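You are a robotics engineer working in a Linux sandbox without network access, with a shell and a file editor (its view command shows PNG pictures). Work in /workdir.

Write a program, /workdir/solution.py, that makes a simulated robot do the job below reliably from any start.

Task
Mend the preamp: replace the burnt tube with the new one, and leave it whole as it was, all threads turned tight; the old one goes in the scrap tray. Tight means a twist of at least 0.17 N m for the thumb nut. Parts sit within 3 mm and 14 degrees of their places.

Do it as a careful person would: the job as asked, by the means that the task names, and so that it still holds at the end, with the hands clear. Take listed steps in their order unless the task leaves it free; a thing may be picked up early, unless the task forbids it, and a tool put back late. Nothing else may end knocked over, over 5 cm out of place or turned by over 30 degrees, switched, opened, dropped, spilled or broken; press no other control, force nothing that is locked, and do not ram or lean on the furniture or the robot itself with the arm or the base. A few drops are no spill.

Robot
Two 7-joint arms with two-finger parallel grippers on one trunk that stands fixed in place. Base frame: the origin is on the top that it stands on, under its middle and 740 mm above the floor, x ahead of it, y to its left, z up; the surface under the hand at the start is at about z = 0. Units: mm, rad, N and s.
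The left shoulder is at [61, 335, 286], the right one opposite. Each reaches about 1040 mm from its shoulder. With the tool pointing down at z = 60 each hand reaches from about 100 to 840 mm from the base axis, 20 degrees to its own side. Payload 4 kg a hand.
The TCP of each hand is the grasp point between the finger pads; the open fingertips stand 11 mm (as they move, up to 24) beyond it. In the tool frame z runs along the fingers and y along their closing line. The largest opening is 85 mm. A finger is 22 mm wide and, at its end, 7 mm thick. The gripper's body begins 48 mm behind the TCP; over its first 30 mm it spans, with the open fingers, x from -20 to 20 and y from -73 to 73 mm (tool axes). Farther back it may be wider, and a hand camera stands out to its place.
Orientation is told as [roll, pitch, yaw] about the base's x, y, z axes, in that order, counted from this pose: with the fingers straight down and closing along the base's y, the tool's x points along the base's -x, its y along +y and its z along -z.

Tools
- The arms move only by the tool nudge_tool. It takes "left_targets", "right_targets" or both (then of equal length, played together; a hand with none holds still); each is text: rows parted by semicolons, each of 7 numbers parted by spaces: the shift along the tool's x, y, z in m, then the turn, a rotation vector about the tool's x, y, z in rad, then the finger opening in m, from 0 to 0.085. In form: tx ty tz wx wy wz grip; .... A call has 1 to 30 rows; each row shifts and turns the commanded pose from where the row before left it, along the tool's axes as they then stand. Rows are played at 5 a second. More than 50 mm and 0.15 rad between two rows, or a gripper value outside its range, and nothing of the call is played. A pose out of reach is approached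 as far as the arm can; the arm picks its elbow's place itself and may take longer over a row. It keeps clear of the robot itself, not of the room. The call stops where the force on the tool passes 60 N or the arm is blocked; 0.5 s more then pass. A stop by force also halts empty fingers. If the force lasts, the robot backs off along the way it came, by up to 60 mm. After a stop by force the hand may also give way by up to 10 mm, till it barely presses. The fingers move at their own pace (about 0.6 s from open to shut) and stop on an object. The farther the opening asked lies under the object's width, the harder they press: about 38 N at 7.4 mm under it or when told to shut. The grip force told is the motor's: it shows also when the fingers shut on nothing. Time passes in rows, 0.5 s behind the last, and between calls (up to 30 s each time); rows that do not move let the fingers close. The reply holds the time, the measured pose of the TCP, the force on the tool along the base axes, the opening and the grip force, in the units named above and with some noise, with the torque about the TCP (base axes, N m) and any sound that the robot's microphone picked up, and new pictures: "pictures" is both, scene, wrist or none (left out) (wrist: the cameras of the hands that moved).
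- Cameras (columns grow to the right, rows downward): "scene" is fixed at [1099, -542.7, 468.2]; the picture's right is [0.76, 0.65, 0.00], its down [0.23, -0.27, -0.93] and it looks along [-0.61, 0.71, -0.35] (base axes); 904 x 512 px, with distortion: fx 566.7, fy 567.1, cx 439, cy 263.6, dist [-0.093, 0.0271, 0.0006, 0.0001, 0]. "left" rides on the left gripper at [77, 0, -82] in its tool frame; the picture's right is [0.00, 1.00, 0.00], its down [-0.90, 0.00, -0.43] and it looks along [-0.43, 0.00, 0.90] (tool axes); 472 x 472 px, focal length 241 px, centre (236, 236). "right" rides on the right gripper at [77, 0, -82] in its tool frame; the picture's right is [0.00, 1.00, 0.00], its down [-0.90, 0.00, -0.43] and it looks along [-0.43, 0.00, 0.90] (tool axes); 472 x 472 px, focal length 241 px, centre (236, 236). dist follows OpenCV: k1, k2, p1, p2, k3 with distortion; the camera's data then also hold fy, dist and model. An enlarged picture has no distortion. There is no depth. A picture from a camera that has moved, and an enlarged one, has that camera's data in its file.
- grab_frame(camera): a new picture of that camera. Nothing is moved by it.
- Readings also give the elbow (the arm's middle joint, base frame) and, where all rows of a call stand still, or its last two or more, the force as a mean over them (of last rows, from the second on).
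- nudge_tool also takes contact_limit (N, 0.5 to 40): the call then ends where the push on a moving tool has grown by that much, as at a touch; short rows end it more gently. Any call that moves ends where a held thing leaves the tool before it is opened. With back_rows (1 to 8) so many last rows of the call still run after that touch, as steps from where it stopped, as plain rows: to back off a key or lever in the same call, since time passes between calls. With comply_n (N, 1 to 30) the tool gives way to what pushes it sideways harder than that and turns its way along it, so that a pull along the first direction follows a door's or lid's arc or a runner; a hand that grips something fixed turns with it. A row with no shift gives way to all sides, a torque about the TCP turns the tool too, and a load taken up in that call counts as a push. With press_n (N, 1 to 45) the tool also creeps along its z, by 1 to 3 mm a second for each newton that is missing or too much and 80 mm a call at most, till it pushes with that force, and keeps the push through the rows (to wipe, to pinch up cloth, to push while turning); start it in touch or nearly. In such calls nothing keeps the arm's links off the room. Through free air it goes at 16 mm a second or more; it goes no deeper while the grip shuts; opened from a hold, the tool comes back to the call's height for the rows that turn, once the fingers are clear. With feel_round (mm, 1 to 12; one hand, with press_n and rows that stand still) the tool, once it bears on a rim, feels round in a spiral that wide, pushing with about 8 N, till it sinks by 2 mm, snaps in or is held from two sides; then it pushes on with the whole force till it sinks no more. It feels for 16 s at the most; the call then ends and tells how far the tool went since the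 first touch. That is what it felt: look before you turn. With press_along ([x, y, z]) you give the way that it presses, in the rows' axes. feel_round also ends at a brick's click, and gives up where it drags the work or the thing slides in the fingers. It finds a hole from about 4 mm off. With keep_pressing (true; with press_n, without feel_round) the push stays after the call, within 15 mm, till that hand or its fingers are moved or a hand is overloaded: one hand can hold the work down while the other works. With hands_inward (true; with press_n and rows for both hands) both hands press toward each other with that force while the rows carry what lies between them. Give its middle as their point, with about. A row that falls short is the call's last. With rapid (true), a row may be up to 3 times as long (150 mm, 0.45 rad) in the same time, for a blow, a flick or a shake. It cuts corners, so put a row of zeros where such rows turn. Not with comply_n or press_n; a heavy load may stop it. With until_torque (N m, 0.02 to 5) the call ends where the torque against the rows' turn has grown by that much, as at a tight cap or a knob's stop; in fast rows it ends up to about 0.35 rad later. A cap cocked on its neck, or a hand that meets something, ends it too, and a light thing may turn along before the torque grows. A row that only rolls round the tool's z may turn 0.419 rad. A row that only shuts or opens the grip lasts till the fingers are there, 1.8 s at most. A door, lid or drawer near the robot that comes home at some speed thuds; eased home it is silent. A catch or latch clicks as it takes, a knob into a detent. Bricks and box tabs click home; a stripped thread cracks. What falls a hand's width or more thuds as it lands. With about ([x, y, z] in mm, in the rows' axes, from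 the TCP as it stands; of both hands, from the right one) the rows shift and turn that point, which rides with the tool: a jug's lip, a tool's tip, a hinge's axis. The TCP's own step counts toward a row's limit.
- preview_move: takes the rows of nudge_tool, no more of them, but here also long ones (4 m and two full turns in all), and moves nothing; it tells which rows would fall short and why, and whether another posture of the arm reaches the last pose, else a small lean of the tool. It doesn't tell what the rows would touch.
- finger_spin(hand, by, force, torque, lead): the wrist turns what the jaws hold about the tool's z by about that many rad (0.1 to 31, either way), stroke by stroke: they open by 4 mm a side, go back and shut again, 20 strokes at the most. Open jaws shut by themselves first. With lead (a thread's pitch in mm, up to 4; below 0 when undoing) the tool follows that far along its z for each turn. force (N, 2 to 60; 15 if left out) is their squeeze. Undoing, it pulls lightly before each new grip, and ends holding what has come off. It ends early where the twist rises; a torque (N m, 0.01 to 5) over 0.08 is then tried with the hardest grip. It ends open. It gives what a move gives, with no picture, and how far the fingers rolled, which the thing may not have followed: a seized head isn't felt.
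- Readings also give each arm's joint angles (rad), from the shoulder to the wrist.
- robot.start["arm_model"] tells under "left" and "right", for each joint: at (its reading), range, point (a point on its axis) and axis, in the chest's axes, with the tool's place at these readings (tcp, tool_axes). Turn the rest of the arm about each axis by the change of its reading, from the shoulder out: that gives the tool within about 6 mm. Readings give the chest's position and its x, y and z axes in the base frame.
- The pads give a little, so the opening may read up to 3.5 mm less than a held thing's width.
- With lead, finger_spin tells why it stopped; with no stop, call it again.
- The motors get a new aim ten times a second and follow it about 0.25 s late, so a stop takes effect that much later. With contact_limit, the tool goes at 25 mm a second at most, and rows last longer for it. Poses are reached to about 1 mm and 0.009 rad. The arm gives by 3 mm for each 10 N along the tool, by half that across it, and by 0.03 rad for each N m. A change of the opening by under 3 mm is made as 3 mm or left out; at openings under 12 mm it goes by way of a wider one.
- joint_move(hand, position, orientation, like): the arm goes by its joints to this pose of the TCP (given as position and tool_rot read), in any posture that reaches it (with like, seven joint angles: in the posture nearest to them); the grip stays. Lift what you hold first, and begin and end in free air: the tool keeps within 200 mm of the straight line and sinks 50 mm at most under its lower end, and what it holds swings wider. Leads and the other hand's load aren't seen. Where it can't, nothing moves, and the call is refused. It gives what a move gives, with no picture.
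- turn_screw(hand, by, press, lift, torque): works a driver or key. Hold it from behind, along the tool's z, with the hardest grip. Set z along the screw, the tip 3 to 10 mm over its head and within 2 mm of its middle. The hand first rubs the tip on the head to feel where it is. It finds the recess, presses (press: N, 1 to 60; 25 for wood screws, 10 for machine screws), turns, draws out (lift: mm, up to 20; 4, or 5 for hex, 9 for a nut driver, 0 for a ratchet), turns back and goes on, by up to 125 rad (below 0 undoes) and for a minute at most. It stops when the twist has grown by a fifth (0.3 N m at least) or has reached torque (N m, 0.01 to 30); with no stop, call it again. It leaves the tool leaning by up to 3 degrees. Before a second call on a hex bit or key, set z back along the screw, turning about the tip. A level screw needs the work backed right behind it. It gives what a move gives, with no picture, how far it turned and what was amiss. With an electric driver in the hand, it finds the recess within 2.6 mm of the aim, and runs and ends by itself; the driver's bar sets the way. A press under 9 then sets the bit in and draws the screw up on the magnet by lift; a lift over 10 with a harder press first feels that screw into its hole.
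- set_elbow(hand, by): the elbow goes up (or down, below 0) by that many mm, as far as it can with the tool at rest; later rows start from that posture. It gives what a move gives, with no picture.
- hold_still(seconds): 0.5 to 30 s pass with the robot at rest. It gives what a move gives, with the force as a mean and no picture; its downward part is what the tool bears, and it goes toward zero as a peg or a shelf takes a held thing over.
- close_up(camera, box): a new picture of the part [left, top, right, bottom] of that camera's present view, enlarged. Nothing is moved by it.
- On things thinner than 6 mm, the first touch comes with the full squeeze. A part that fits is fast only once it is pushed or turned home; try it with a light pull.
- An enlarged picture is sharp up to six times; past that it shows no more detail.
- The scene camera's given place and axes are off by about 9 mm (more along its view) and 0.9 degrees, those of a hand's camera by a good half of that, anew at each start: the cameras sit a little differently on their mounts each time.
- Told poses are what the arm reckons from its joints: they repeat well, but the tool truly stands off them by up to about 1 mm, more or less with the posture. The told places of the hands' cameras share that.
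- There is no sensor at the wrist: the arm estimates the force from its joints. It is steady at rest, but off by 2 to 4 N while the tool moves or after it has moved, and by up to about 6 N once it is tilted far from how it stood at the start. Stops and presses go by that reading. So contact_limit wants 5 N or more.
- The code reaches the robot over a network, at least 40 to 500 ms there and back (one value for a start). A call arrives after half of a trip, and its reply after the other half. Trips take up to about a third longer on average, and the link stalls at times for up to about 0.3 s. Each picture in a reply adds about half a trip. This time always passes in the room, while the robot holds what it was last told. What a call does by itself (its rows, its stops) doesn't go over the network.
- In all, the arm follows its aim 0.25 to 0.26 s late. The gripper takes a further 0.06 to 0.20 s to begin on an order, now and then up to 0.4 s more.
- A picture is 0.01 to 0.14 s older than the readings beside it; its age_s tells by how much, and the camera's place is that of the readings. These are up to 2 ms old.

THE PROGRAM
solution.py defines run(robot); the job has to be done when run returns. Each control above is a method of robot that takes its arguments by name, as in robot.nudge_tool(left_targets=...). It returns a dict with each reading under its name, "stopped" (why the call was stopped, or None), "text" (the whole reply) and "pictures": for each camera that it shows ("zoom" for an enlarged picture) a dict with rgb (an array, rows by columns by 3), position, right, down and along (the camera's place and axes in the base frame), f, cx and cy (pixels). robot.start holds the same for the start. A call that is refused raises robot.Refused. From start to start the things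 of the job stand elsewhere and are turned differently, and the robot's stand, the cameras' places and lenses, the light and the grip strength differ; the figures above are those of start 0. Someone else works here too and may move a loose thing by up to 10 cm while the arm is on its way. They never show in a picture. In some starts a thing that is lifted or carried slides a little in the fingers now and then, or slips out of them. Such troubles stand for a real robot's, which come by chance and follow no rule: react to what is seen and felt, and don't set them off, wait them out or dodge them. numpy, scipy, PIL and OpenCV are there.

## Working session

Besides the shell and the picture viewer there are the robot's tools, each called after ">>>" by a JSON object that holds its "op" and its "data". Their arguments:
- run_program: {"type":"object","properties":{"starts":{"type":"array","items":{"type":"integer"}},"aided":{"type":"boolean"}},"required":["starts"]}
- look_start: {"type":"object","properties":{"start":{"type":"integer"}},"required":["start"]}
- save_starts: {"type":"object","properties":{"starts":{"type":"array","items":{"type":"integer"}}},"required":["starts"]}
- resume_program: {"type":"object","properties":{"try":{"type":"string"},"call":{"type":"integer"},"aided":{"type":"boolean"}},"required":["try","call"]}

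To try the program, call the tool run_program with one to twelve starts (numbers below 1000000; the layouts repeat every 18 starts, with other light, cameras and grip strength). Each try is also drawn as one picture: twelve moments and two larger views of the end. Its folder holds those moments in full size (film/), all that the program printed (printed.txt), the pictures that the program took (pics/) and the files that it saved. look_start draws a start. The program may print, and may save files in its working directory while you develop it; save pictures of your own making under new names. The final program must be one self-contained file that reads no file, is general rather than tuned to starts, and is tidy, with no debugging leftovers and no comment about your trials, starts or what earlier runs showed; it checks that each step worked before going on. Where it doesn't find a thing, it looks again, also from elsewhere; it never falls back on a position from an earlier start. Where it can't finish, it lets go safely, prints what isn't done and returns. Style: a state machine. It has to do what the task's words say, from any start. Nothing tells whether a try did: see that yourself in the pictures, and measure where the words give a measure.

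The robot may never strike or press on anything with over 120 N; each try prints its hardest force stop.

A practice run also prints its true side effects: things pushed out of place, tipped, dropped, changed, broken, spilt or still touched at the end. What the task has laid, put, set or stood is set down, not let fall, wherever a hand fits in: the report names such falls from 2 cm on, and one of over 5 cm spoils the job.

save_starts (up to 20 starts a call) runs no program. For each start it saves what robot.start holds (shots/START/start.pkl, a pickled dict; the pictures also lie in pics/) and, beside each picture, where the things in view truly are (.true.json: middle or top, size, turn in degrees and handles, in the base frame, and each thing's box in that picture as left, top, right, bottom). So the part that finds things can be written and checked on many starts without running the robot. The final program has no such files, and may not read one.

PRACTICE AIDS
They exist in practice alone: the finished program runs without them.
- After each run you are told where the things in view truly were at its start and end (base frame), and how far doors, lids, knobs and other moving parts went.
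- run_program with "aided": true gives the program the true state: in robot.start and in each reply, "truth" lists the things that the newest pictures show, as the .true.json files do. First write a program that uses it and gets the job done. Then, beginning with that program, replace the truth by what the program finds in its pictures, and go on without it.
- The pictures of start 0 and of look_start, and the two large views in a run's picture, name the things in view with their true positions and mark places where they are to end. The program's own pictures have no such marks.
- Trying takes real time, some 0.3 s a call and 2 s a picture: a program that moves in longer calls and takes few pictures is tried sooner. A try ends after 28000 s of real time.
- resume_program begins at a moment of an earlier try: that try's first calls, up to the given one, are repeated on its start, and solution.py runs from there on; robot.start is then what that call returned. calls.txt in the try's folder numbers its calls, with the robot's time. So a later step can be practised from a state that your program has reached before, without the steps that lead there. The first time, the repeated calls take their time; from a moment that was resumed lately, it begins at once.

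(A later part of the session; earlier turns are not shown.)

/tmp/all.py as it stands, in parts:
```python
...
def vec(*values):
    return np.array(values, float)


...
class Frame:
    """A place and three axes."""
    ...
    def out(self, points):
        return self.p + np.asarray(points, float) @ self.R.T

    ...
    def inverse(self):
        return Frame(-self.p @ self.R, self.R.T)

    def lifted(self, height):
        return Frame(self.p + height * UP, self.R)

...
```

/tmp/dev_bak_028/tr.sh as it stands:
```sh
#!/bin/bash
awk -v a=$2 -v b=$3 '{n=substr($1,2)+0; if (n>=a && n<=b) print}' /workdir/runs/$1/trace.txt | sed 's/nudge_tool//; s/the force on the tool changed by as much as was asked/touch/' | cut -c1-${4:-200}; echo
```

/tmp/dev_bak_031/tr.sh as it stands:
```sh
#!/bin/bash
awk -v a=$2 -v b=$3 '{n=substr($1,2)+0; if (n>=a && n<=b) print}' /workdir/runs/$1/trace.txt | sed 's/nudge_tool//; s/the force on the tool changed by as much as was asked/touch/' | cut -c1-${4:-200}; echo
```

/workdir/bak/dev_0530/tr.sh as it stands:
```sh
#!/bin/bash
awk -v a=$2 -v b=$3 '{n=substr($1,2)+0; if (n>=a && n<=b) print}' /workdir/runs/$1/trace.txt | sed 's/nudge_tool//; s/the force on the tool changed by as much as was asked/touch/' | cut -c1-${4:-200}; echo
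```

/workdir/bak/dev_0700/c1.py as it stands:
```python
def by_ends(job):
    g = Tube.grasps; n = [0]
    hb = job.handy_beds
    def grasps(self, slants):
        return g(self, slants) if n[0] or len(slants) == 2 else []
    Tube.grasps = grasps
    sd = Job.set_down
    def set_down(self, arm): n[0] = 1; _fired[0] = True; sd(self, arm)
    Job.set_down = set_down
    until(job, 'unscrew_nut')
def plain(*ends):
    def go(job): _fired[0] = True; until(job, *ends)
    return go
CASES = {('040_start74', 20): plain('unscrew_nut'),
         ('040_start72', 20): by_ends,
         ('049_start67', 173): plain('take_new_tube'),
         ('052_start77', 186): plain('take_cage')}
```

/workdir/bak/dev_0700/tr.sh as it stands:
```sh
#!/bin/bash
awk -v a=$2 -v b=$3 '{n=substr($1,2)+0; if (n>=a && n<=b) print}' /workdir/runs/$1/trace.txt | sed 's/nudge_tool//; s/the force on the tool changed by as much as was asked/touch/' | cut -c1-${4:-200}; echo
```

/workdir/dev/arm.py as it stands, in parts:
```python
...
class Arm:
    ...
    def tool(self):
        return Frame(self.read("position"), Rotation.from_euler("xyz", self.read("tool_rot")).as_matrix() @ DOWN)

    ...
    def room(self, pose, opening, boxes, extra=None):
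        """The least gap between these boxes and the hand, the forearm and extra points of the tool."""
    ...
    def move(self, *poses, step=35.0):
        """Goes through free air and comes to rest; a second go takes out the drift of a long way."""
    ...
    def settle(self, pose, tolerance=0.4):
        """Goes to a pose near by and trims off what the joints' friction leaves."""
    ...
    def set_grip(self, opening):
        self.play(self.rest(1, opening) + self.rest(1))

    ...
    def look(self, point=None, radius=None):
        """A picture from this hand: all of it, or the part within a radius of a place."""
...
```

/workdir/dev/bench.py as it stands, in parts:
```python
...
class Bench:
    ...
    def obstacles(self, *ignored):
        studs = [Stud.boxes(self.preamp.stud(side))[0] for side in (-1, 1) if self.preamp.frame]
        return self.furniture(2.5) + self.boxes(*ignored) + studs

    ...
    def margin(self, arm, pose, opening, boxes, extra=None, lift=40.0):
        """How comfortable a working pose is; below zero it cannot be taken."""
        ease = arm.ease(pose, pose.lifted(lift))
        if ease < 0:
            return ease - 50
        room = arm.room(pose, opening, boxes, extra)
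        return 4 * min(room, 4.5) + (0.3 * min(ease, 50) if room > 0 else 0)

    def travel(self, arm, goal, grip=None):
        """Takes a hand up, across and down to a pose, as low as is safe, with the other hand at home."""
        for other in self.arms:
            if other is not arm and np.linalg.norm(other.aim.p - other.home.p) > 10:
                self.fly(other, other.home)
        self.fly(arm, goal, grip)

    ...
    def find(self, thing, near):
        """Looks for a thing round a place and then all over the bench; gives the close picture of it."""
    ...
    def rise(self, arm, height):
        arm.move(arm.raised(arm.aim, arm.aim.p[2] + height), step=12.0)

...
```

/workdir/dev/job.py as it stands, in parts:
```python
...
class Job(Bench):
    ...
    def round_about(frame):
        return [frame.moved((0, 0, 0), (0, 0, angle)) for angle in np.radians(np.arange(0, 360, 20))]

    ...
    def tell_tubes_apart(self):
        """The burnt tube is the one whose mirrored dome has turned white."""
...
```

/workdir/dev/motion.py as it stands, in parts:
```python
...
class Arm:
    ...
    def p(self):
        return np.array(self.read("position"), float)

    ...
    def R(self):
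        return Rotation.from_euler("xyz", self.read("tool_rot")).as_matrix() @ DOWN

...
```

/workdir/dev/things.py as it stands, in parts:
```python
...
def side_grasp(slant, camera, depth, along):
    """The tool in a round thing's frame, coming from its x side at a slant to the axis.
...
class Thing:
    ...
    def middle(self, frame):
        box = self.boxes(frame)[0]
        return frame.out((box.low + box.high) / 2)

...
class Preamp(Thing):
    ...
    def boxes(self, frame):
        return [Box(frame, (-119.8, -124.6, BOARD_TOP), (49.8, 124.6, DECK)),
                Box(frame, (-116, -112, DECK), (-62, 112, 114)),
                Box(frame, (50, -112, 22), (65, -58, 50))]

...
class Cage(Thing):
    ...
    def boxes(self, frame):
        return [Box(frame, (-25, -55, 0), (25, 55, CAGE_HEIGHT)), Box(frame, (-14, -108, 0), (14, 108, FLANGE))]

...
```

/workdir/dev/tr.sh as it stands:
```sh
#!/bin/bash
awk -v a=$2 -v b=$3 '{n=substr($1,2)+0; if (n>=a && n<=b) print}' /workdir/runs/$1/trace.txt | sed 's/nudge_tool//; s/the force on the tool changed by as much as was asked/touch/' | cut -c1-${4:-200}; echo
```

View /tmp/a.png

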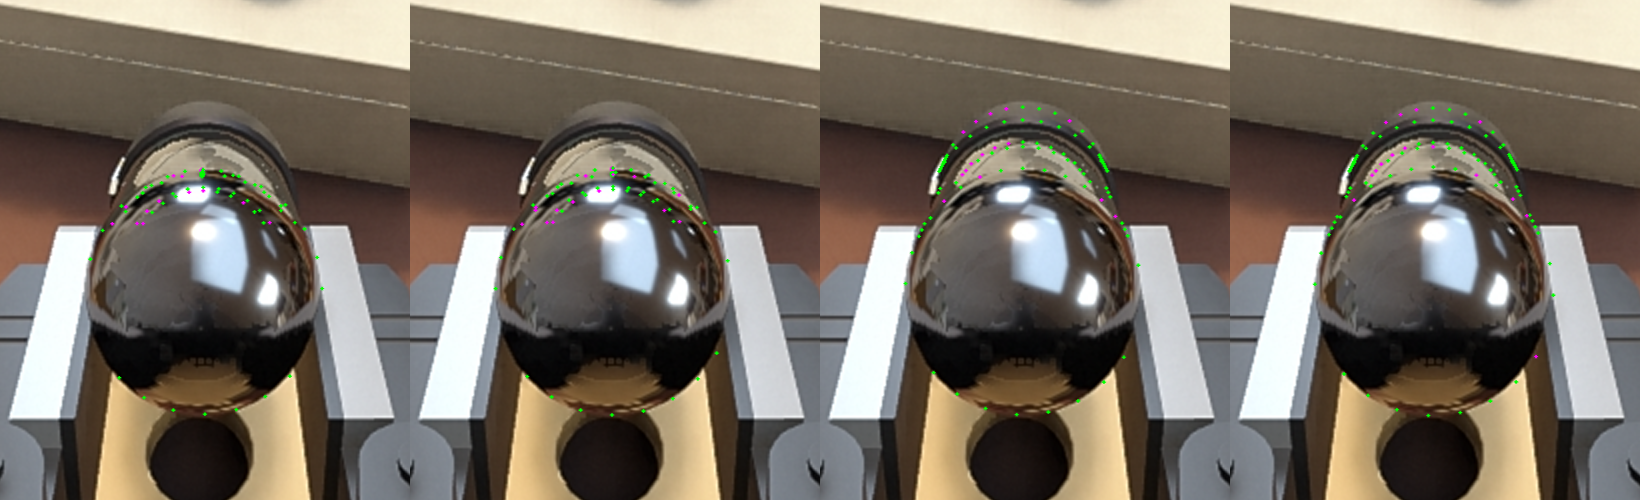

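```bash
cd /workdir/dev && R=/workdir/runs/068_start164; grep -n "take_cage" -A8 $R/log.txt | head -40; N=$(grep "take_cage" $R/log.txt | head -1 | sed 's/^c\([0-9]*\).*/\1/'); ./tr.sh 068_start164 $N $((N+18)) 330; grep -h -B1 -A6 "cage has left" /workdir/runs/0[56]*/log.txt | grep -v "^--" | head -80
```

```text
68:c139 t466 take_cage
69:   fit055 v028 take_cage:cage 0.93 [-0.77 -1.14  0.22]
70-   fit056 v029 see_load:cage 0.93 [ 0.7 -0.2  0.8] [ 0.  -0.2 -0. ] 
71-c152 t484 park_cage left
72-   c153 left [667.7 109.4 176. ] [-0.1 -0.5 -0.1] 38.4 HEARD thud stopped in row 10 (left hand): the held thing left the tool
73-   !! c153 the cage has left the fingers
74-c153 t487 refind_cage cage
75-   c154 left [667.5 109.5 220.9] [-0.1  0.4 -0.5] 38.4 HEARD thud 
76-   !! c178 the cage is nowhere to be seen
77-c178 t538 refind_cage cage
c139 t466.5  left 4 {} p [588.3 118.1 116.6] yaw 1.57 tilt 0.01 off [-0.2 -0.2 -0.2] 0.000 F [ 0.2 -1.  -1.1] Mz -0.21 o 32.3 g 0.0 j [ 0.31  0.79 -0.13  1.32  0.1   1.03 -2.02] | 
c140 t467.8  left 3 {} p [588.6 118.6 165. ] yaw 1.57 tilt 0.01 off [0.1 0.3 0.2] 0.000 F [ 0.5 -1.2 -1.9] Mz -0.07 o 32.3 g 0.2 j [ 0.31  0.73 -0.13  1.26  0.09  1.15 -2.01] | 
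c141 t470.2  left 7 {} p [555.    9.9 193.1] yaw 1.58 tilt 0.00 off [ 0.6 -0.3  0.1] 0.005 F [ 0.4 -1.  -0.7] Mz -0.16 o 68.5 g 0.0 j [ 0.51  0.76 -0.13  1.1   0.1   1.28 -2.21] | 
c143 t471.3  left 2 {} p [554.3   9.6 193.1] yaw 1.58 tilt 0.00 off [0.7 0.6 0.1] 0.002 F [ 0.5 -1.3 -0.4] Mz -0.23 o 68.5 g 0.0 j [ 0.51  0.76 -0.13  1.11  0.1   1.28 -2.21] | 
c144 t472.3  left 2 {} p [553.6   8.  192.8] yaw 1.58 tilt 0.00 off [ 0.7 -0.3 -0.2] 0.002 F [ 1.  -1.5 -0.3] Mz 0.00 o 68.5 g 0.1 j [ 0.52  0.76 -0.13  1.11  0.09  1.28 -2.21] | 
c145 t473.2  left 2 {} p [552.8   9.  192.6] yaw 1.58 tilt 0.00 off [-0.1 -0.3 -0.4] 0.002 F [ 0.6 -1.5 -0.1] Mz 0.04 o 68.5 g 0.0 j [ 0.51  0.76 -0.13  1.11  0.09  1.28 -2.21] | 
c146 t474.2  left 2 {} p [554.    9.5 192.9] yaw 1.58 tilt 0.00 off [ 0.3  0.1 -0.1] 0.002 F [ 0.8 -1.6 -0.4] Mz -0.05 o 68.5 g 0.1 j [ 0.51  0.76 -0.13  1.11  0.09  1.28 -2.21] | 
c147 t475.2  left 2 {} p [553.9   9.5 192.9] yaw 1.58 tilt 0.00 off [ 0.6  0.7 -0.1] 0.002 F [ 0.7 -1.5 -0.3] Mz -0.06 o 68.5 g 0.0 j [ 0.51  0.76 -0.13  1.11  0.09  1.28 -2.21] | 
c148 t478.6  left 14 {'contact_limit': 9.0} p [553.3   8.9 138.6] yaw 1.58 tilt 0.00 off [ 0.   0.1 -0.4] 0.002 F [ 1.4 -1.5  0.6] Mz 0.01 o 68.5 g 0.0 j [ 0.52  0.81 -0.12  1.19  0.09  1.15 -2.22] | 
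c149 t479.9  left 2 {} p [553.5   8.9 138.6] yaw 1.58 tilt 0.00 off [ 0.2  0.1 -0.4] 0.002 F [ 1.3 -1.5  0.5] Mz 0.16 o 49.9 g 40.3 j [ 0.52  0.81 -0.12  1.19  0.1   1.15 -2.22] | 
c150 t482.1  left 8 {'contact_limit': 15.0} p [553.4   9.2 163. ] yaw 1.58 tilt 0.00 off [ 0.1  0.4 -0. ] 0.002 F [ 1.2 -1.1 -2.2] Mz -0.09 o 49.9 g 41.4 j [ 0.52  0.78 -0.12  1.16  0.09  1.2  -2.21] | 
c151 t483.7  left 5 {} p [553.8   9.4 202.8] yaw 1.58 tilt 0.00 off [ 0.5  0.6 -0.2] 0.002 F [ 0.7 -0.4 -2.3] Mz 0.03 o 49.9 g 40.7 j [ 0.52  0.75 -0.11  1.09  0.08  1.31 -2.2 ] | 
c153 t486.7  left 13 {} p [667.7 109.4 176. ] yaw 1.57 tilt 0.01 off [ 0.4  0.3 65.6] 0.006 F [-0.1 -0.5 -0.1] Mz -0.23 o 38.4 g 0.0 j [ 0.32  0.93 -0.09  0.81  0.09  1.41 -1.96] | 
c154 t488.3  left 5 {} p [667.5 109.5 220.9] yaw 1.57 tilt 0.01 off [-0.2  0.1 -0.1] 0.000 F [-0.1  0.4 -0.5] Mz -0.18 o 38.4 g 0.0 j [ 0.32  0.92 -0.09  0.7   0.08  1.53 -1.95] | 
c155 t492.9  left 17 {} p [667.4 110.4 259.5] yaw -0.35 tilt 0.00 off [-0.2 -0.3 -0.5] 0.004 F [1.1 0.3 0.4] Mz -0.01 o 84.8 g 0.1 j [ 0.25  0.93 -0.38  0.57  0.3   1.66 -0.1 ] | 
c157 t495.9  left 9 {} p [632.8  27.5 257.8] yaw 0.41 tilt 0.15 off [-0.2  0.4  0.5] 0.004 F [-1.3 -0.8 -0.4] Mz -0.12 o 84.8 g 0.0 j [ 0.36  0.78 -0.29  0.89  0.22  1.35 -1.  ] | 

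   c191 left [536.3 125.5 213.2] [-0.6 -0.7  0.1] 38.3  stopped in row 4 (left hand): the held thing left the tool
   !! c191 the cage has left the fingers
c191 t569 refind_cage cage
   fit044 v039 recognise:cage 0.59 [-0.7  3.9  0. ] [0.  0.  0.3] 
c196 t576 take_cage
   fit045 v040 take_cage:cage 0.68 [-0.1   0.53 -0.04]
   fit046 v041 see_load:cage 0.85 [-0.   0.   0.1] [-0.3  0.1  0.1] 
c204 t589 fit_cage left
   c136 left [505.5  59.2 203.7] [2.5 0.8 1.8] 38.4  stopped in row 5 (left hand): the held thing left the tool
   !! c136 the cage has left the fingers
c136 t437 refind_cage cage
   fit030 v024 refind_cage:cage 0.88 [-2.5 -2.7  6.9] [4.8 0.  0.9] 
c139 t444 take_cage
   fit031 v025 take_cage:cage 0.92 [ 0.76 -0.67 -0.05]
   fit032 v026 see_load:cage 0.91 [-0.   0.1 -2.1] [0. 0. 0.] 
c147 t459 park_cage left
   c213 left [563.   59.3 248.9] [0.9 1.2 1.6] 38.1 HEARD thud stopped in row 8 (left hand): the held thing left the tool
   !! c213 the cage has left the fingers
c213 t588 refind_cage cage
   fit049 v042 refind_cage:cage 0.24 [-6.7 -0.3 20. ] [0.4 0.4 0.8] 
   fit050 v044 recognise:cage 0.92 [ 1.7 -5.1  0. ] [ 0.   0.  -0.2] 
c220 t600 take_cage
   fit051 v045 take_cage:cage 0.97 [ 0.   -0.08 -0.  ]
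   fit052 v046 see_load:cage 1.00 [-0.1  0.   0.9] [0.  0.3 0. ] 
   c153 left [667.7 109.4 176. ] [-0.1 -0.5 -0.1] 38.4 HEARD thud stopped in row 10 (left hand): the held thing left the tool
   !! c153 the cage has left the fingers
c153 t487 refind_cage cage
   c154 left [667.5 109.5 220.9] [-0.1  0.4 -0.5] 38.4 HEARD thud 
   !! c178 the cage is nowhere to be seen
c178 t538 refind_cage cage
   !! c202 the cage is nowhere to be seen
c202 t588 refind_cage cage
   c194 right [ 668.7 -138.8  228. ] [-0.5 -0.5  1.5] 37.7  stopped in row 5 (right hand): the held thing left the tool
   !! c194 the cage has left the fingers
c194 t572 refind_cage cage
   fit045 v041 recognise:cage 0.80 [-0.2 -4.3  0. ] [0.  0.  0.6] 
c199 t580 take_cage
   fit046 v042 take_cage:cage 0.88 [ 0.31  0.17 -0.03]
   fit047 v043 see_load:cage 0.80 [ 0.1 -0.   0.2] [-0.1 -0.2 -0. ] 
c206 t593 fit_cage right
```

View /workdir/runs/068_start164/film.png

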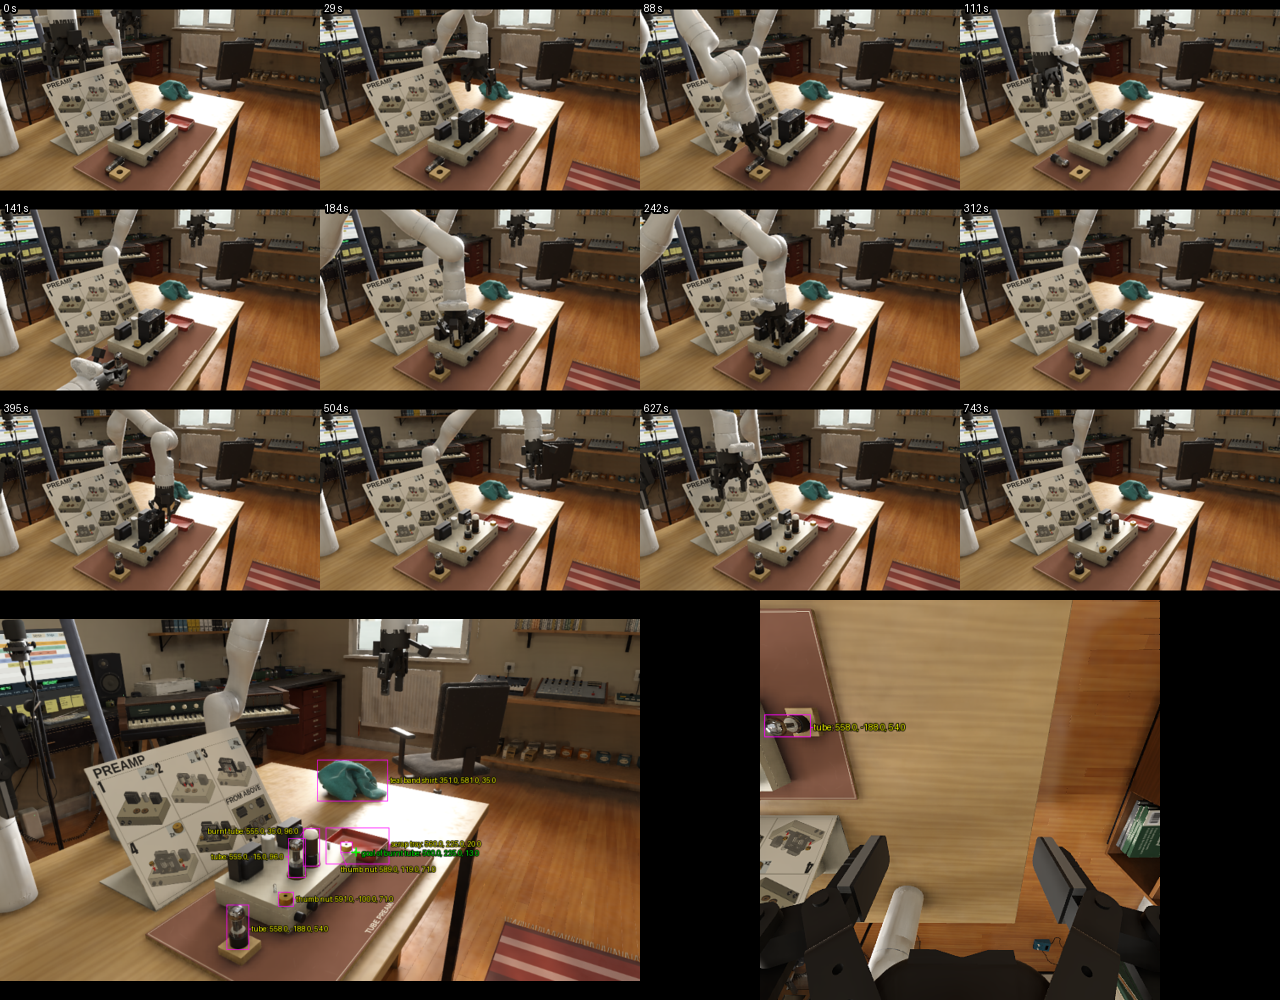

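```bash
cd /workdir/dev && cp -r /workdir/dev /workdir/bak/dev_0900 && grep -H "see_load:burnt_tube" /workdir/runs/0[56]*/log.txt | sed 's#/workdir/runs/##; s#/log.txt:##' | awk '{print}' | head -70; grep -H "see_load:new_tube" /workdir/runs/0[56]*/log.txt | wc -l
```

```text
058_start120   fit035 v029 see_load:burnt_tube 0.92 [ 2.6 -0.1 -1.6] [0.1 0.5 0.1] 
058_start121   fit037 v029 see_load:burnt_tube 0.86 [ 2.6  0.1 -2.5] [0.1 0.5 0.3] 
058_start122   fit040 v040 see_load:burnt_tube 0.82 [ 2.2 -0.2 -2. ] [ 0.   0.7 -0.1] 
058_start123   fit035 v029 see_load:burnt_tube 0.96 [ 2.8 -0.5 -1.9] [ 0.3  0.5 -0.2] 
058_start124   fit038 v034 see_load:burnt_tube 0.72 [ 1.8 -0.  -1.6] [0.  0.4 0. ] 
058_start125   fit035 v029 see_load:burnt_tube 0.80 [ 2.3 -0.1 -1.9] [ 0.1  0.1 -0.1] 
058_start126   fit036 v031 see_load:burnt_tube 0.70 [ 2.7  0.  -2.1] [-0.   0.7  0. ] 
058_start127   fit036 v031 see_load:burnt_tube 0.71 [5.2 0.3 0.1] [-0.2 -0.   0.1] SLID
058_start128   fit040 v035 see_load:burnt_tube 0.76 [ 6.7 -0.2 -0. ] [ 0.2  2.9 -0.1] SLID
058_start129   fit036 v031 see_load:burnt_tube 0.75 [ 2.   0.2 -1.6] [0.  0.3 0.2] 
058_start130   fit038 v032 see_load:burnt_tube 0.82 [ 3.4  0.5 -2.5] [-0.3 -0.1  0.2] SLID
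058_start131   fit035 v029 see_load:burnt_tube 0.86 [ 2.9  0.1 -2.5] [-0.1  0.4 -0.2] 
059_start132   fit038 v032 see_load:burnt_tube 0.64 [ 4.2 -0.   1.7] [ 0.1 -0.1  0.1] SLID
059_start133   fit035 v029 see_load:burnt_tube 0.74 [ 2.6 -0.2 -1.9] [0.2 0.6 0.1] 
059_start134   fit035 v029 see_load:burnt_tube 0.91 [ 2.4 -0.2 -2.4] [0.3 0.7 0.3] 
059_start135   fit035 v029 see_load:burnt_tube 0.91 [ 2.6  0.  -2.2] [-0.   0.3 -0. ] 
059_start136   fit038 v032 see_load:burnt_tube 0.65 [ 2.4 -0.  -1.5] [ 0.   0.6 -0. ] 
059_start137   fit037 v030 see_load:burnt_tube 0.73 [ 1.5 -0.1 -1.7] [ 0.   0.5 -0. ] 
059_start138   fit035 v029 see_load:burnt_tube 0.95 [ 2.5  0.1 -2.1] [0.1 0.4 0.5] 
059_start139   fit035 v029 see_load:burnt_tube 0.92 [ 2.3 -0.3 -2. ] [ 0.2  0.4 -0.1] 
059_start140   fit042 v036 see_load:burnt_tube 0.51 [ 8.5 -0.  -2.2] [-0.  -0.2 -0.1] SLID
059_start141   fit035 v029 see_load:burnt_tube 0.89 [ 2.5 -0.1 -2.6] [0.1 0.4 0.1] 
059_start142   fit036 v031 see_load:burnt_tube 0.73 [ 2.6 -0.3 -2.7] [ 0.2  0.3 -0.2] 
060_start143   fit035 v029 see_load:burnt_tube 0.79 [ 2.5 -0.1 -2.5] [ 0.   0.4 -0. ] 
060_start144   fit055 v029 see_load:burnt_tube 0.86 [ 2.3 -0.1 -1.8] [-0.1  0.2 -0.3] 
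060_start145   fit036 v031 see_load:burnt_tube 0.64 [ 6.3 -0.  -1.8] [-0.2  2.4 -0.3] SLID
060_start146   fit040 v035 see_load:burnt_tube 0.79 [ 2.5 -0.4 -1.8] [ 0.1 -0.  -0.3] 
060_start147   fit036 v031 see_load:burnt_tube 0.72 [ 1.5 -0.1 -1.4] [-0.   0.2 -0.2] 
060_start149   fit055 v029 see_load:burnt_tube 0.85 [-2.6 -0.1  1.4] [0.2 0.5 0.2] 
060_start150   fit041 v039 see_load:burnt_tube 0.81 [ 6.6 -0.   1.6] [-0.1  1.3 -0.2] SLID
060_start151   fit036 v031 see_load:burnt_tube 0.79 [ 2.4 -0.  -1.8] [ 0.   0.2 -0. ] 
060_start152   fit036 v031 see_load:burnt_tube 0.84 [ 2.5 -0.3 -1.9] [ 0.1  0.6 -0.3] 
060_start153   fit036 v031 see_load:burnt_tube 0.93 [ 1.7 -0.2 -2. ] [0.2 0.4 0.1] 
060_start154   fit035 v029 see_load:burnt_tube 0.82 [ 1.9 -0.1 -1.1] [0.1 0.4 0.1] 
068_start155   fit036 v031 see_load:burnt_tube 0.65 [4.6 0.2 1. ] [-0.2  0.7 -0.2] SLID
068_start156   fit037 v031 see_load:burnt_tube 0.89 [ 2.5 -0.  -2. ] [0.1 0.4 0.1] 
068_start157   fit043 v034 see_load:burnt_tube 0.94 [ 2.4 -0.1 -2.6] [0.1 0.3 0.1] 
068_start158   fit040 v035 see_load:burnt_tube 0.73 [ 2.5 -0.2 -2. ] [-0.   0.4 -0.3] 
068_start159   fit035 v029 see_load:burnt_tube 0.92 [ 3.   0.2 -2.5] [-0.   0.2  0.3] 
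068_start160   fit037 v030 see_load:burnt_tube 0.73 [ 2.6  0.1 -2.4] [0.  0.5 0.2] 
068_start161   fit036 v031 see_load:burnt_tube 0.79 [ 2.3 -0.  -2. ] [0.1 0.7 0.2] 
068_start162   fit038 v032 see_load:burnt_tube 0.76 [ 2.8 -0.2 -2.1] [-0.1 -0.3 -0.5] 
068_start163   fit036 v031 see_load:burnt_tube 0.65 [ 6.2 -0.2 -0.6] [0.2 2.4 0.1] SLID
068_start165   fit036 v031 see_load:burnt_tube 0.77 [ 2.6 -0.2 -2.6] [ 0.1  0.3 -0. ] 
068_start166   fit036 v031 see_load:burnt_tube 0.76 [ 1.8 -0.  -1.5] [-0.1  0.2 -0.2] 
116
```

```bash
cd /workdir/dev && cat faults.py c1.py build.sh; grep -h "^c" /workdir/runs/068_start166/log.txt | head -14; grep -h "^c" /workdir/runs/068_start159/log.txt | head -14;  grep -h "^c" /workdir/runs/068_start162/log.txt | head -14
```

```text
def until(job, *names):
    nxt = Job.next_state
    armed = [False]
    def f(self):
        s = nxt(self)
        if s and s[0].__name__ in names and _fired[0]: 
            _say('reached', s[0].__name__); raise KeyboardInterrupt
        return s
    Job.next_state = f
    try: job.run()
    except KeyboardInterrupt:
        for a in job.arms: job.attempt(job.fly, a, a.home)
_fired = [False]
def slip_when(thing, cond):
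    """open the fingers for a moment at the first row where cond(load frame, frame at seize) holds"""
    play = Arm.play
    st = {}
    def f(self, rows, **o):
        if self.load is thing and not _fired[0]:
            pose = self.tool; st.setdefault('first', pose @ self.hold)
            for i, r in enumerate(rows):
                v = [float(x) for x in r.split()]
                pose = pose.moved(1000 * np.array(v[:3]), v[3:6])
                if cond(pose @ self.hold, st['first']):
                    _fired[0] = True
                    z = '0 0 0 0 0 0 %.4f'
                    self.rig.call('nudge_tool', **{self.side + '_targets': '; '.join(rows[:i + 1][:26] + [z % ((thing.width + 12) / 1000)] * 3)})
                    _say('   FAULT at', (pose @ self.hold).p)
                    play(self, [z % (self.grip / 1000)] * 2)
                    self.aim = self.tool
                    raise Trouble('fault: still held')
        return play(self, rows, **o)
    Arm.play = f
def slipper(name, cond, *ends):
    def go(job):
        slip_when(getattr(job, name) if name[:3] != 'nut' else job.nuts[int(name[3])], cond); until(job, *ends)
    return go
up = lambda h: (lambda f, f0: f.p[2] - f0.p[2] > h)
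away = lambda d: (lambda f, f0: np.hypot(*(f.p - f0.p)[:2]) > d)
def leaner(lean):
    def go(job):
        old = Job.cage_grasp
        def cage_grasp(self):
            Job.cage_grasp = old
            return self.plan_cage(self.arms, self.cage.top_grasps(lean))[1:3]
        Job.cage_grasp = cage_grasp; _fired[0] = True; until(job, 'take_nut')
    return go
def plain(*ends):
    def go(job):
        _fired[0] = True; until(job, *ends)
    return go
CASES = {('060_start144', 182): leaner(0.55), ('060_start145', 194): leaner(0.8), ('060_start147', 195): plain('take_nut')}
#!/bin/bash
# build.sh final | build.sh dev [resume.pkl] [experiment.py]
cd /workdir/dev
cat geometry.py vision.py things.py arm.py bench.py job.py > ../solution.py
if [ "$1" != final ]; then echo "RESUME = '$2'" >> ../solution.py; cat hooks.py $3 >> ../solution.py; fi
python3 -m py_compile ../solution.py && rm -rf ../__pycache__
c0 t0 survey
c21 t50 fetch_tube new tube
c35 t74 set_down right
c41 t88 unscrew_nut right thumb nut
c75 t242 park_nut right
c81 t252 unscrew_nut left thumb nut
c112 t406 park_nut right
c118 t416 take_cage
c127 t431 park_cage right
c133 t442 pull_old_tube
c141 t460 scrap_old_tube right
c163 t518 take_new_tube
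c175 t539 plug_new_tube right
c185 t558 take_cage
c0 t0 survey
c20 t49 fetch_tube new tube
c31 t73 set_down right
c37 t87 unscrew_nut right thumb nut
c70 t242 park_nut left
c76 t252 unscrew_nut left thumb nut
c110 t409 park_nut right
c116 t419 take_cage
c131 t447 park_cage left
c137 t459 pull_old_tube
c149 t484 scrap_old_tube left
c161 t507 take_new_tube
c178 t543 plug_new_tube right
c190 t568 take_cage
c0 t0 survey
c20 t50 fetch_tube new tube
c31 t72 set_down right
c38 t88 unscrew_nut right thumb nut
c87 t254 park_nut right
c93 t263 unscrew_nut left thumb nut
c124 t411 park_nut left
c131 t422 take_cage
c144 t442 park_cage left
c150 t455 pull_old_tube
c160 t482 scrap_old_tube right
c185 t544 take_new_tube
c203 t581 plug_new_tube right
c215 t605 take_cage
```

```bash
cd /workdir/dev && cat > e35.py <<'E'
def dataset(job, tube, sources, slants, tag, count, seed):
    rng = np.random.default_rng(seed); boxes = job.obstacles(tube); out = []
    def pose_of(src, s, cam, along, depth):
        g = side_grasp(s, cam, depth, along); g.p[2] += g.p[0] / math.tan(s); return src @ g
    for cam in (1, -1):
        best = max(((sum(job.margin(a, pose_of(src, s, cam, 42, 8), 40, boxes) > 0 for s in slants), i, j) for i, a in enumerate(job.arms) for j, src in enumerate(sources)))
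        if best[0] < 2: continue
        arm, src, first = job.arms[best[1]], sources[best[2]], True
        for s in np.repeat(slants, count):
            s = s + rng.uniform(-0.05, 0.05)
            g = side_grasp(s, cam, 0, 0); along, reach = rng.uniform(36, 58), rng.uniform(9, 23)
            pose = src @ Frame(vec(0, 0, along) - reach * g.R[:, 2], g.R)
            if job.margin(arm, pose, 42, boxes) < 1: continue
            if arm.room(pose, 42, tube.boxes(tube.frame)) < -6: continue
            try:
                if first: job.travel(arm, pose.lifted(50), 42.0); first = False
                arm.move(pose, step=15.0); arm.settle(pose, 1.0); arm.set_grip(27.0)
                v = arm.look(tube.middle(src), tube.size + 10)
                out.append((v.n, (v.tool.inverse() @ src).p, (v.tool.inverse() @ src).R, s, cam))
                arm.set_grip(42.0)
            except Trouble as t:
                print(t); break
        job.rise(arm, 60)
    pickle.dump(out, open('set_%s.pkl' % tag, 'wb')); print(tag, len(out))
def new_lying(job):
    job.find(job.new, job.block.frame.p)
    dataset(job, job.new, [job.new.frame], np.arange(0.7, 2.5, 0.2), 'new', 2, 1)
def new_standing(job):
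    dataset(job, job.new, job.round_about(job.new.frame), np.arange(0.1, 1.4, 0.12), 'new', 3, 2)
def old_standing(job):
    job.tell_tubes_apart()
    dataset(job, job.old, job.round_about(job.old.frame), np.arange(0.1, 1.2, 0.12), 'old', 2, 3)
def old_lying(job):
    dataset(job, job.old, [job.old.frame], np.arange(0.6, 2.2, 0.15), 'old', 2, 4)
CASES = {('068_start166', 21): new_lying, ('068_start166', 41): new_standing, ('068_start159', 37): new_standing, ('068_start162', 38): new_standing,
         ('068_start166', 133): old_standing, ('068_start159', 137): old_standing, ('068_start166', 163): old_lying, ('068_start162', 185): old_lying}
E
./build.sh dev "" e35.py
```

```text
(no output)
```

>>> {"op": "resume_program", "data": {"try": "068_start166", "call": 41}}

```text
start 166: the program ran to its end; ended at 448 s after 320 calls; force stops 0; side effects: none; picture: runs/069_start166/film.png
truly, at the start (base frame, mm): tube cage middle [555.0, -40.0, 106.0], turned 90.0 degrees; tube middle [555.0, -65.0, 96.0], turned 90.0 degrees; tube middle [507.0, -346.0, 15.0], turned -96.0 degrees; thumb nut middle [555.0, -134.0, 73.0], turned 90.0 degrees; thumb nut middle [555.0, 54.0, 73.0], turned 90.0 degrees; burnt tube middle [555.0, -15.0, 96.0], turned 90.0 degrees; scrap tray top [560.0, 175.0, 13.0], turned 90.0 degrees; preamp leaflet middle [250.0, -30.0, 133.0], turned 90.0 degrees; tube preamp middle [527.0, -40.0, 61.0], turned 90.0 degrees
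truly, at the end (base frame, mm): tube cage middle [555.0, -40.0, 106.0], turned 90.0 degrees; tube middle [555.0, -65.0, 96.0], turned 90.0 degrees; tube middle [561.0, -238.0, 54.0], turned 43.0 degrees; thumb nut middle [555.0, -134.0, 73.0], turned 90.0 degrees; thumb nut middle [555.0, 54.0, 73.0], turned 90.0 degrees; burnt tube middle [555.0, -15.0, 96.0], turned 90.0 degrees; scrap tray top [560.0, 175.0, 13.0], turned 90.0 degrees; tube preamp middle [527.0, -40.0, 61.0], turned 90.0 degrees; brown work board middle [560.0, -30.0, 13.0], turned 90.0 degrees; teal band shirt middle [351.0, 531.0, 35.0], its own corners (two of the hem, then the upper outer ends) [[291.0, 507.0, 1.0], [342.0, 554.0, 1.0], [457.0, 520.0, 1.0], [376.0, 492.0, 1.0]], the middle of its top edge [367.0, 510.0, 77.0], 17% lying open; preamp leaflet middle [250.0, -30.0, 133.0], turned 90.0 degrees; scrap tray middle [560.0, 175.0, 20.0], turned 90.0 degrees
new 63
```

>>> {"op": "resume_program", "data": {"try": "068_start159", "call": 37}}

```text
start 159: the program ran to its end; ended at 462 s after 321 calls; force stops 0; side effects: none; picture: runs/070_start159/film.png
truly, at the start (base frame, mm): tube cage middle [505.0, 10.0, 106.0], turned 90.0 degrees; tube middle [505.0, -15.0, 96.0], turned 90.0 degrees; tube middle [554.0, -276.0, 19.0], turned -85.0 degrees; thumb nut middle [505.0, -84.0, 73.0], turned 90.0 degrees; thumb nut middle [505.0, 104.0, 73.0], turned 90.0 degrees; burnt tube middle [505.0, 35.0, 96.0], turned 90.0 degrees; scrap tray top [510.0, 225.0, 13.0], turned 90.0 degrees; tube preamp middle [477.0, 10.0, 61.0], turned 90.0 degrees; preamp leaflet middle [200.0, 20.0, 133.0], turned 90.0 degrees; brown work board middle [510.0,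 20.0, 13.0], turned 90.0 degrees; scrap tray middle [510.0, 225.0, 20.0], turned 90.0 degrees
truly, at the end (base frame, mm): tube cage middle [505.0, 10.0, 106.0], turned 90.0 degrees; tube middle [505.0, -15.0, 96.0], turned 90.0 degrees; tube middle [509.0, -189.0, 54.0], turned -80.0 degrees; thumb nut middle [505.0, -84.0, 73.0], turned 90.0 degrees; thumb nut middle [505.0, 104.0, 73.0], turned 90.0 degrees; burnt tube middle [505.0, 35.0, 96.0], turned 90.0 degrees; scrap tray top [510.0, 225.0, 13.0], turned 90.0 degrees; tube preamp middle [477.0, 10.0, 61.0], turned 90.0 degrees; brown work board middle [510.0, 20.0, 13.0], turned 90.0 degrees; preamp leaflet middle [200.0, 20.0, 133.0], turned 90.0 degrees; teal band shirt middle [301.0, 581.0, 35.0], its own corners (two of the hem, then the upper outer ends) [[241.0, 557.0, 1.0], [291.0, 604.0, 1.0], [407.0, 571.0, 1.0], [325.0, 542.0, 1.0]], the middle of its top edge [317.0, 560.0, 77.0], 17% lying open; scrap tray middle [510.0, 225.0, 20.0], turned 90.0 degrees
new 63
```

>>> {"op": "resume_program", "data": {"try": "068_start166", "call": 21}}

```text
start 166: the program ran to its end; ended at 115 s after 53 calls; force stops 0; side effects: none; picture: runs/071_start166/film.png
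truly, at the start (base frame, mm): tube cage middle [555.0, -40.0, 106.0], turned 90.0 degrees; tube middle [555.0, -65.0, 96.0], turned 90.0 degrees; tube middle [507.0, -346.0, 15.0], turned -96.0 degrees; thumb nut middle [555.0, -134.0, 73.0], turned 90.0 degrees; thumb nut middle [555.0, 54.0, 73.0], turned 90.0 degrees; burnt tube middle [555.0, -15.0, 96.0], turned 90.0 degrees; scrap tray top [560.0, 175.0, 13.0], turned 90.0 degrees; preamp leaflet middle [250.0, -30.0, 133.0], turned 90.0 degrees; tube preamp middle [527.0, -40.0, 61.0], turned 90.0 degrees
truly, at the end (base frame, mm): tube cage middle [555.0, -40.0, 106.0], turned 90.0 degrees; tube middle [555.0, -65.0, 96.0], turned 90.0 degrees; tube middle [506.0, -347.0, 15.0], turned -95.0 degrees; thumb nut middle [555.0, -134.0, 73.0], turned 90.0 degrees; thumb nut middle [555.0, 54.0, 73.0], turned 90.0 degrees; burnt tube middle [555.0, -15.0, 96.0], turned 90.0 degrees; scrap tray top [560.0, 175.0, 13.0], turned 90.0 degrees; tube preamp middle [527.0, -40.0, 61.0], turned 90.0 degrees; brown work board middle [560.0, -30.0, 13.0], turned 90.0 degrees; teal band shirt middle [351.0, 531.0, 35.0], its own corners (two of the hem, then the upper outer ends) [[291.0, 507.0, 1.0], [342.0, 554.0, 1.0], [457.0, 520.0, 1.0], [376.0, 492.0, 1.0]], the middle of its top edge [367.0, 510.0, 77.0], 17% lying open; preamp leaflet middle [250.0, -30.0, 133.0], turned 90.0 degrees
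new 9
```

>>> {"op": "resume_program", "data": {"try": "068_start159", "call": 137}}

```text
start 159: the program ran to its end; ended at 704 s after 203 calls; force stops 0; side effects: none; picture: runs/072_start159/film.png
truly, at the start (base frame, mm): tube cage middle [505.0, 10.0, 106.0], turned 90.0 degrees; tube middle [505.0, -15.0, 96.0], turned 90.0 degrees; tube middle [554.0, -276.0, 19.0], turned -85.0 degrees; thumb nut middle [505.0, -84.0, 73.0], turned 90.0 degrees; thumb nut middle [505.0, 104.0, 73.0], turned 90.0 degrees; burnt tube middle [505.0, 35.0, 96.0], turned 90.0 degrees; scrap tray top [510.0, 225.0, 13.0], turned 90.0 degrees; tube preamp middle [477.0, 10.0, 61.0], turned 90.0 degrees; preamp leaflet middle [200.0, 20.0, 133.0], turned 90.0 degrees; brown work board middle [510.0, 20.0, 13.0], turned 90.0 degrees; scrap tray middle [510.0, 225.0, 20.0], turned 90.0 degrees
truly, at the end (base frame, mm): tube cage middle [619.0, 61.0, 52.0], turned 90.0 degrees; tube middle [504.0, -15.0, 96.0], turned 90.0 degrees; tube middle [510.0, -189.0, 54.0], turned -80.0 degrees; thumb nut middle [540.0, -100.0, 71.0], turned -82.0 degrees; thumb nut middle [540.0, 120.0, 71.0], turned -87.0 degrees; burnt tube middle [505.0, 35.0, 97.0], turned 95.0 degrees; scrap tray top [510.0, 225.0, 13.0], turned 90.0 degrees; tube preamp middle [476.0, 10.0, 61.0], turned 90.0 degrees; brown work board middle [510.0, 20.0, 13.0], turned 90.0 degrees; scrap tray middle [510.0, 225.0, 20.0], turned 90.0 degrees; preamp leaflet middle [200.0, 20.0, 133.0], turned 90.0 degrees
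old 39
```

>>> {"op": "resume_program", "data": {"try": "068_start166", "call": 163}}

```text
start 166: the program crashed; ended at 518 s after 0 calls; force stops 0; side effects: none; picture: runs/073_start166/film.png
truly, at the start (base frame, mm): tube cage middle [555.0, -40.0, 106.0], turned 90.0 degrees; tube middle [555.0, -65.0, 96.0], turned 90.0 degrees; tube middle [507.0, -346.0, 15.0], turned -96.0 degrees; thumb nut middle [555.0, -134.0, 73.0], turned 90.0 degrees; thumb nut middle [555.0, 54.0, 73.0], turned 90.0 degrees; burnt tube middle [555.0, -15.0, 96.0], turned 90.0 degrees; scrap tray top [560.0, 175.0, 13.0], turned 90.0 degrees; preamp leaflet middle [250.0, -30.0, 133.0], turned 90.0 degrees; tube preamp middle [527.0, -40.0, 61.0], turned 90.0 degrees
truly, at the end (base frame, mm): tube cage middle [668.0, -139.0, 52.0], turned 90.0 degrees; tube middle [555.0, -65.0, 96.0], turned 90.0 degrees; tube middle [561.0, -239.0, 54.0], turned 45.0 degrees; thumb nut middle [591.0, -150.0, 71.0], turned -10.0 degrees; thumb nut middle [590.0, 69.0, 71.0], turned 53.0 degrees; burnt tube middle [563.0, 173.0, 28.0], turned -93.0 degrees; scrap tray top [560.0, 175.0, 13.0], turned 90.0 degrees; scrap tray middle [560.0, 175.0, 20.0], turned 90.0 degrees; tube preamp middle [527.0, -40.0, 61.0], turned 90.0 degrees; brown work board middle [560.0, -30.0, 13.0], turned 90.0 degrees; preamp leaflet middle [250.0, -30.0, 133.0], turned 90.0 degrees; teal band shirt middle [351.0, 531.0, 35.0], its own corners (two of the hem, then the upper outer ends) [[291.0, 507.0, 1.0], [342.0, 554.0, 1.0], [457.0, 520.0, 1.0], [376.0, 492.0, 1.0]], the middle of its top edge [367.0, 510.0, 77.0], 17% lying open
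Traceback (most recent call last):
  File "solution.py", line 2102, in run
    job.__init__(robot)
    ~~~~~~~~~~~~^^^^^^^
  File "solution.py", line 1330, in __init__
    super().__init__(robot)
    ~~~~~~~~~~~~~~~~^^^^^^^
  File "solution.py", line 1026, in __init__
    self.rig = Rig(robot)
               ~~~^^^^^^^
  File "solution.py", line 784, in __init__
    self.arms = [Arm(self, "right", -1.0), Arm(self, "left", 1.0)]
                 ~~~^^^^^^^^^^^^^^^^^^^^^
  File "solution.py", line 810, in __init__
    self.lens = rig.readings["pictures"][side]
                ~~~~~~~~~~~~~~~~~~~~~~~~^^^^^^
KeyError: 'right'
```

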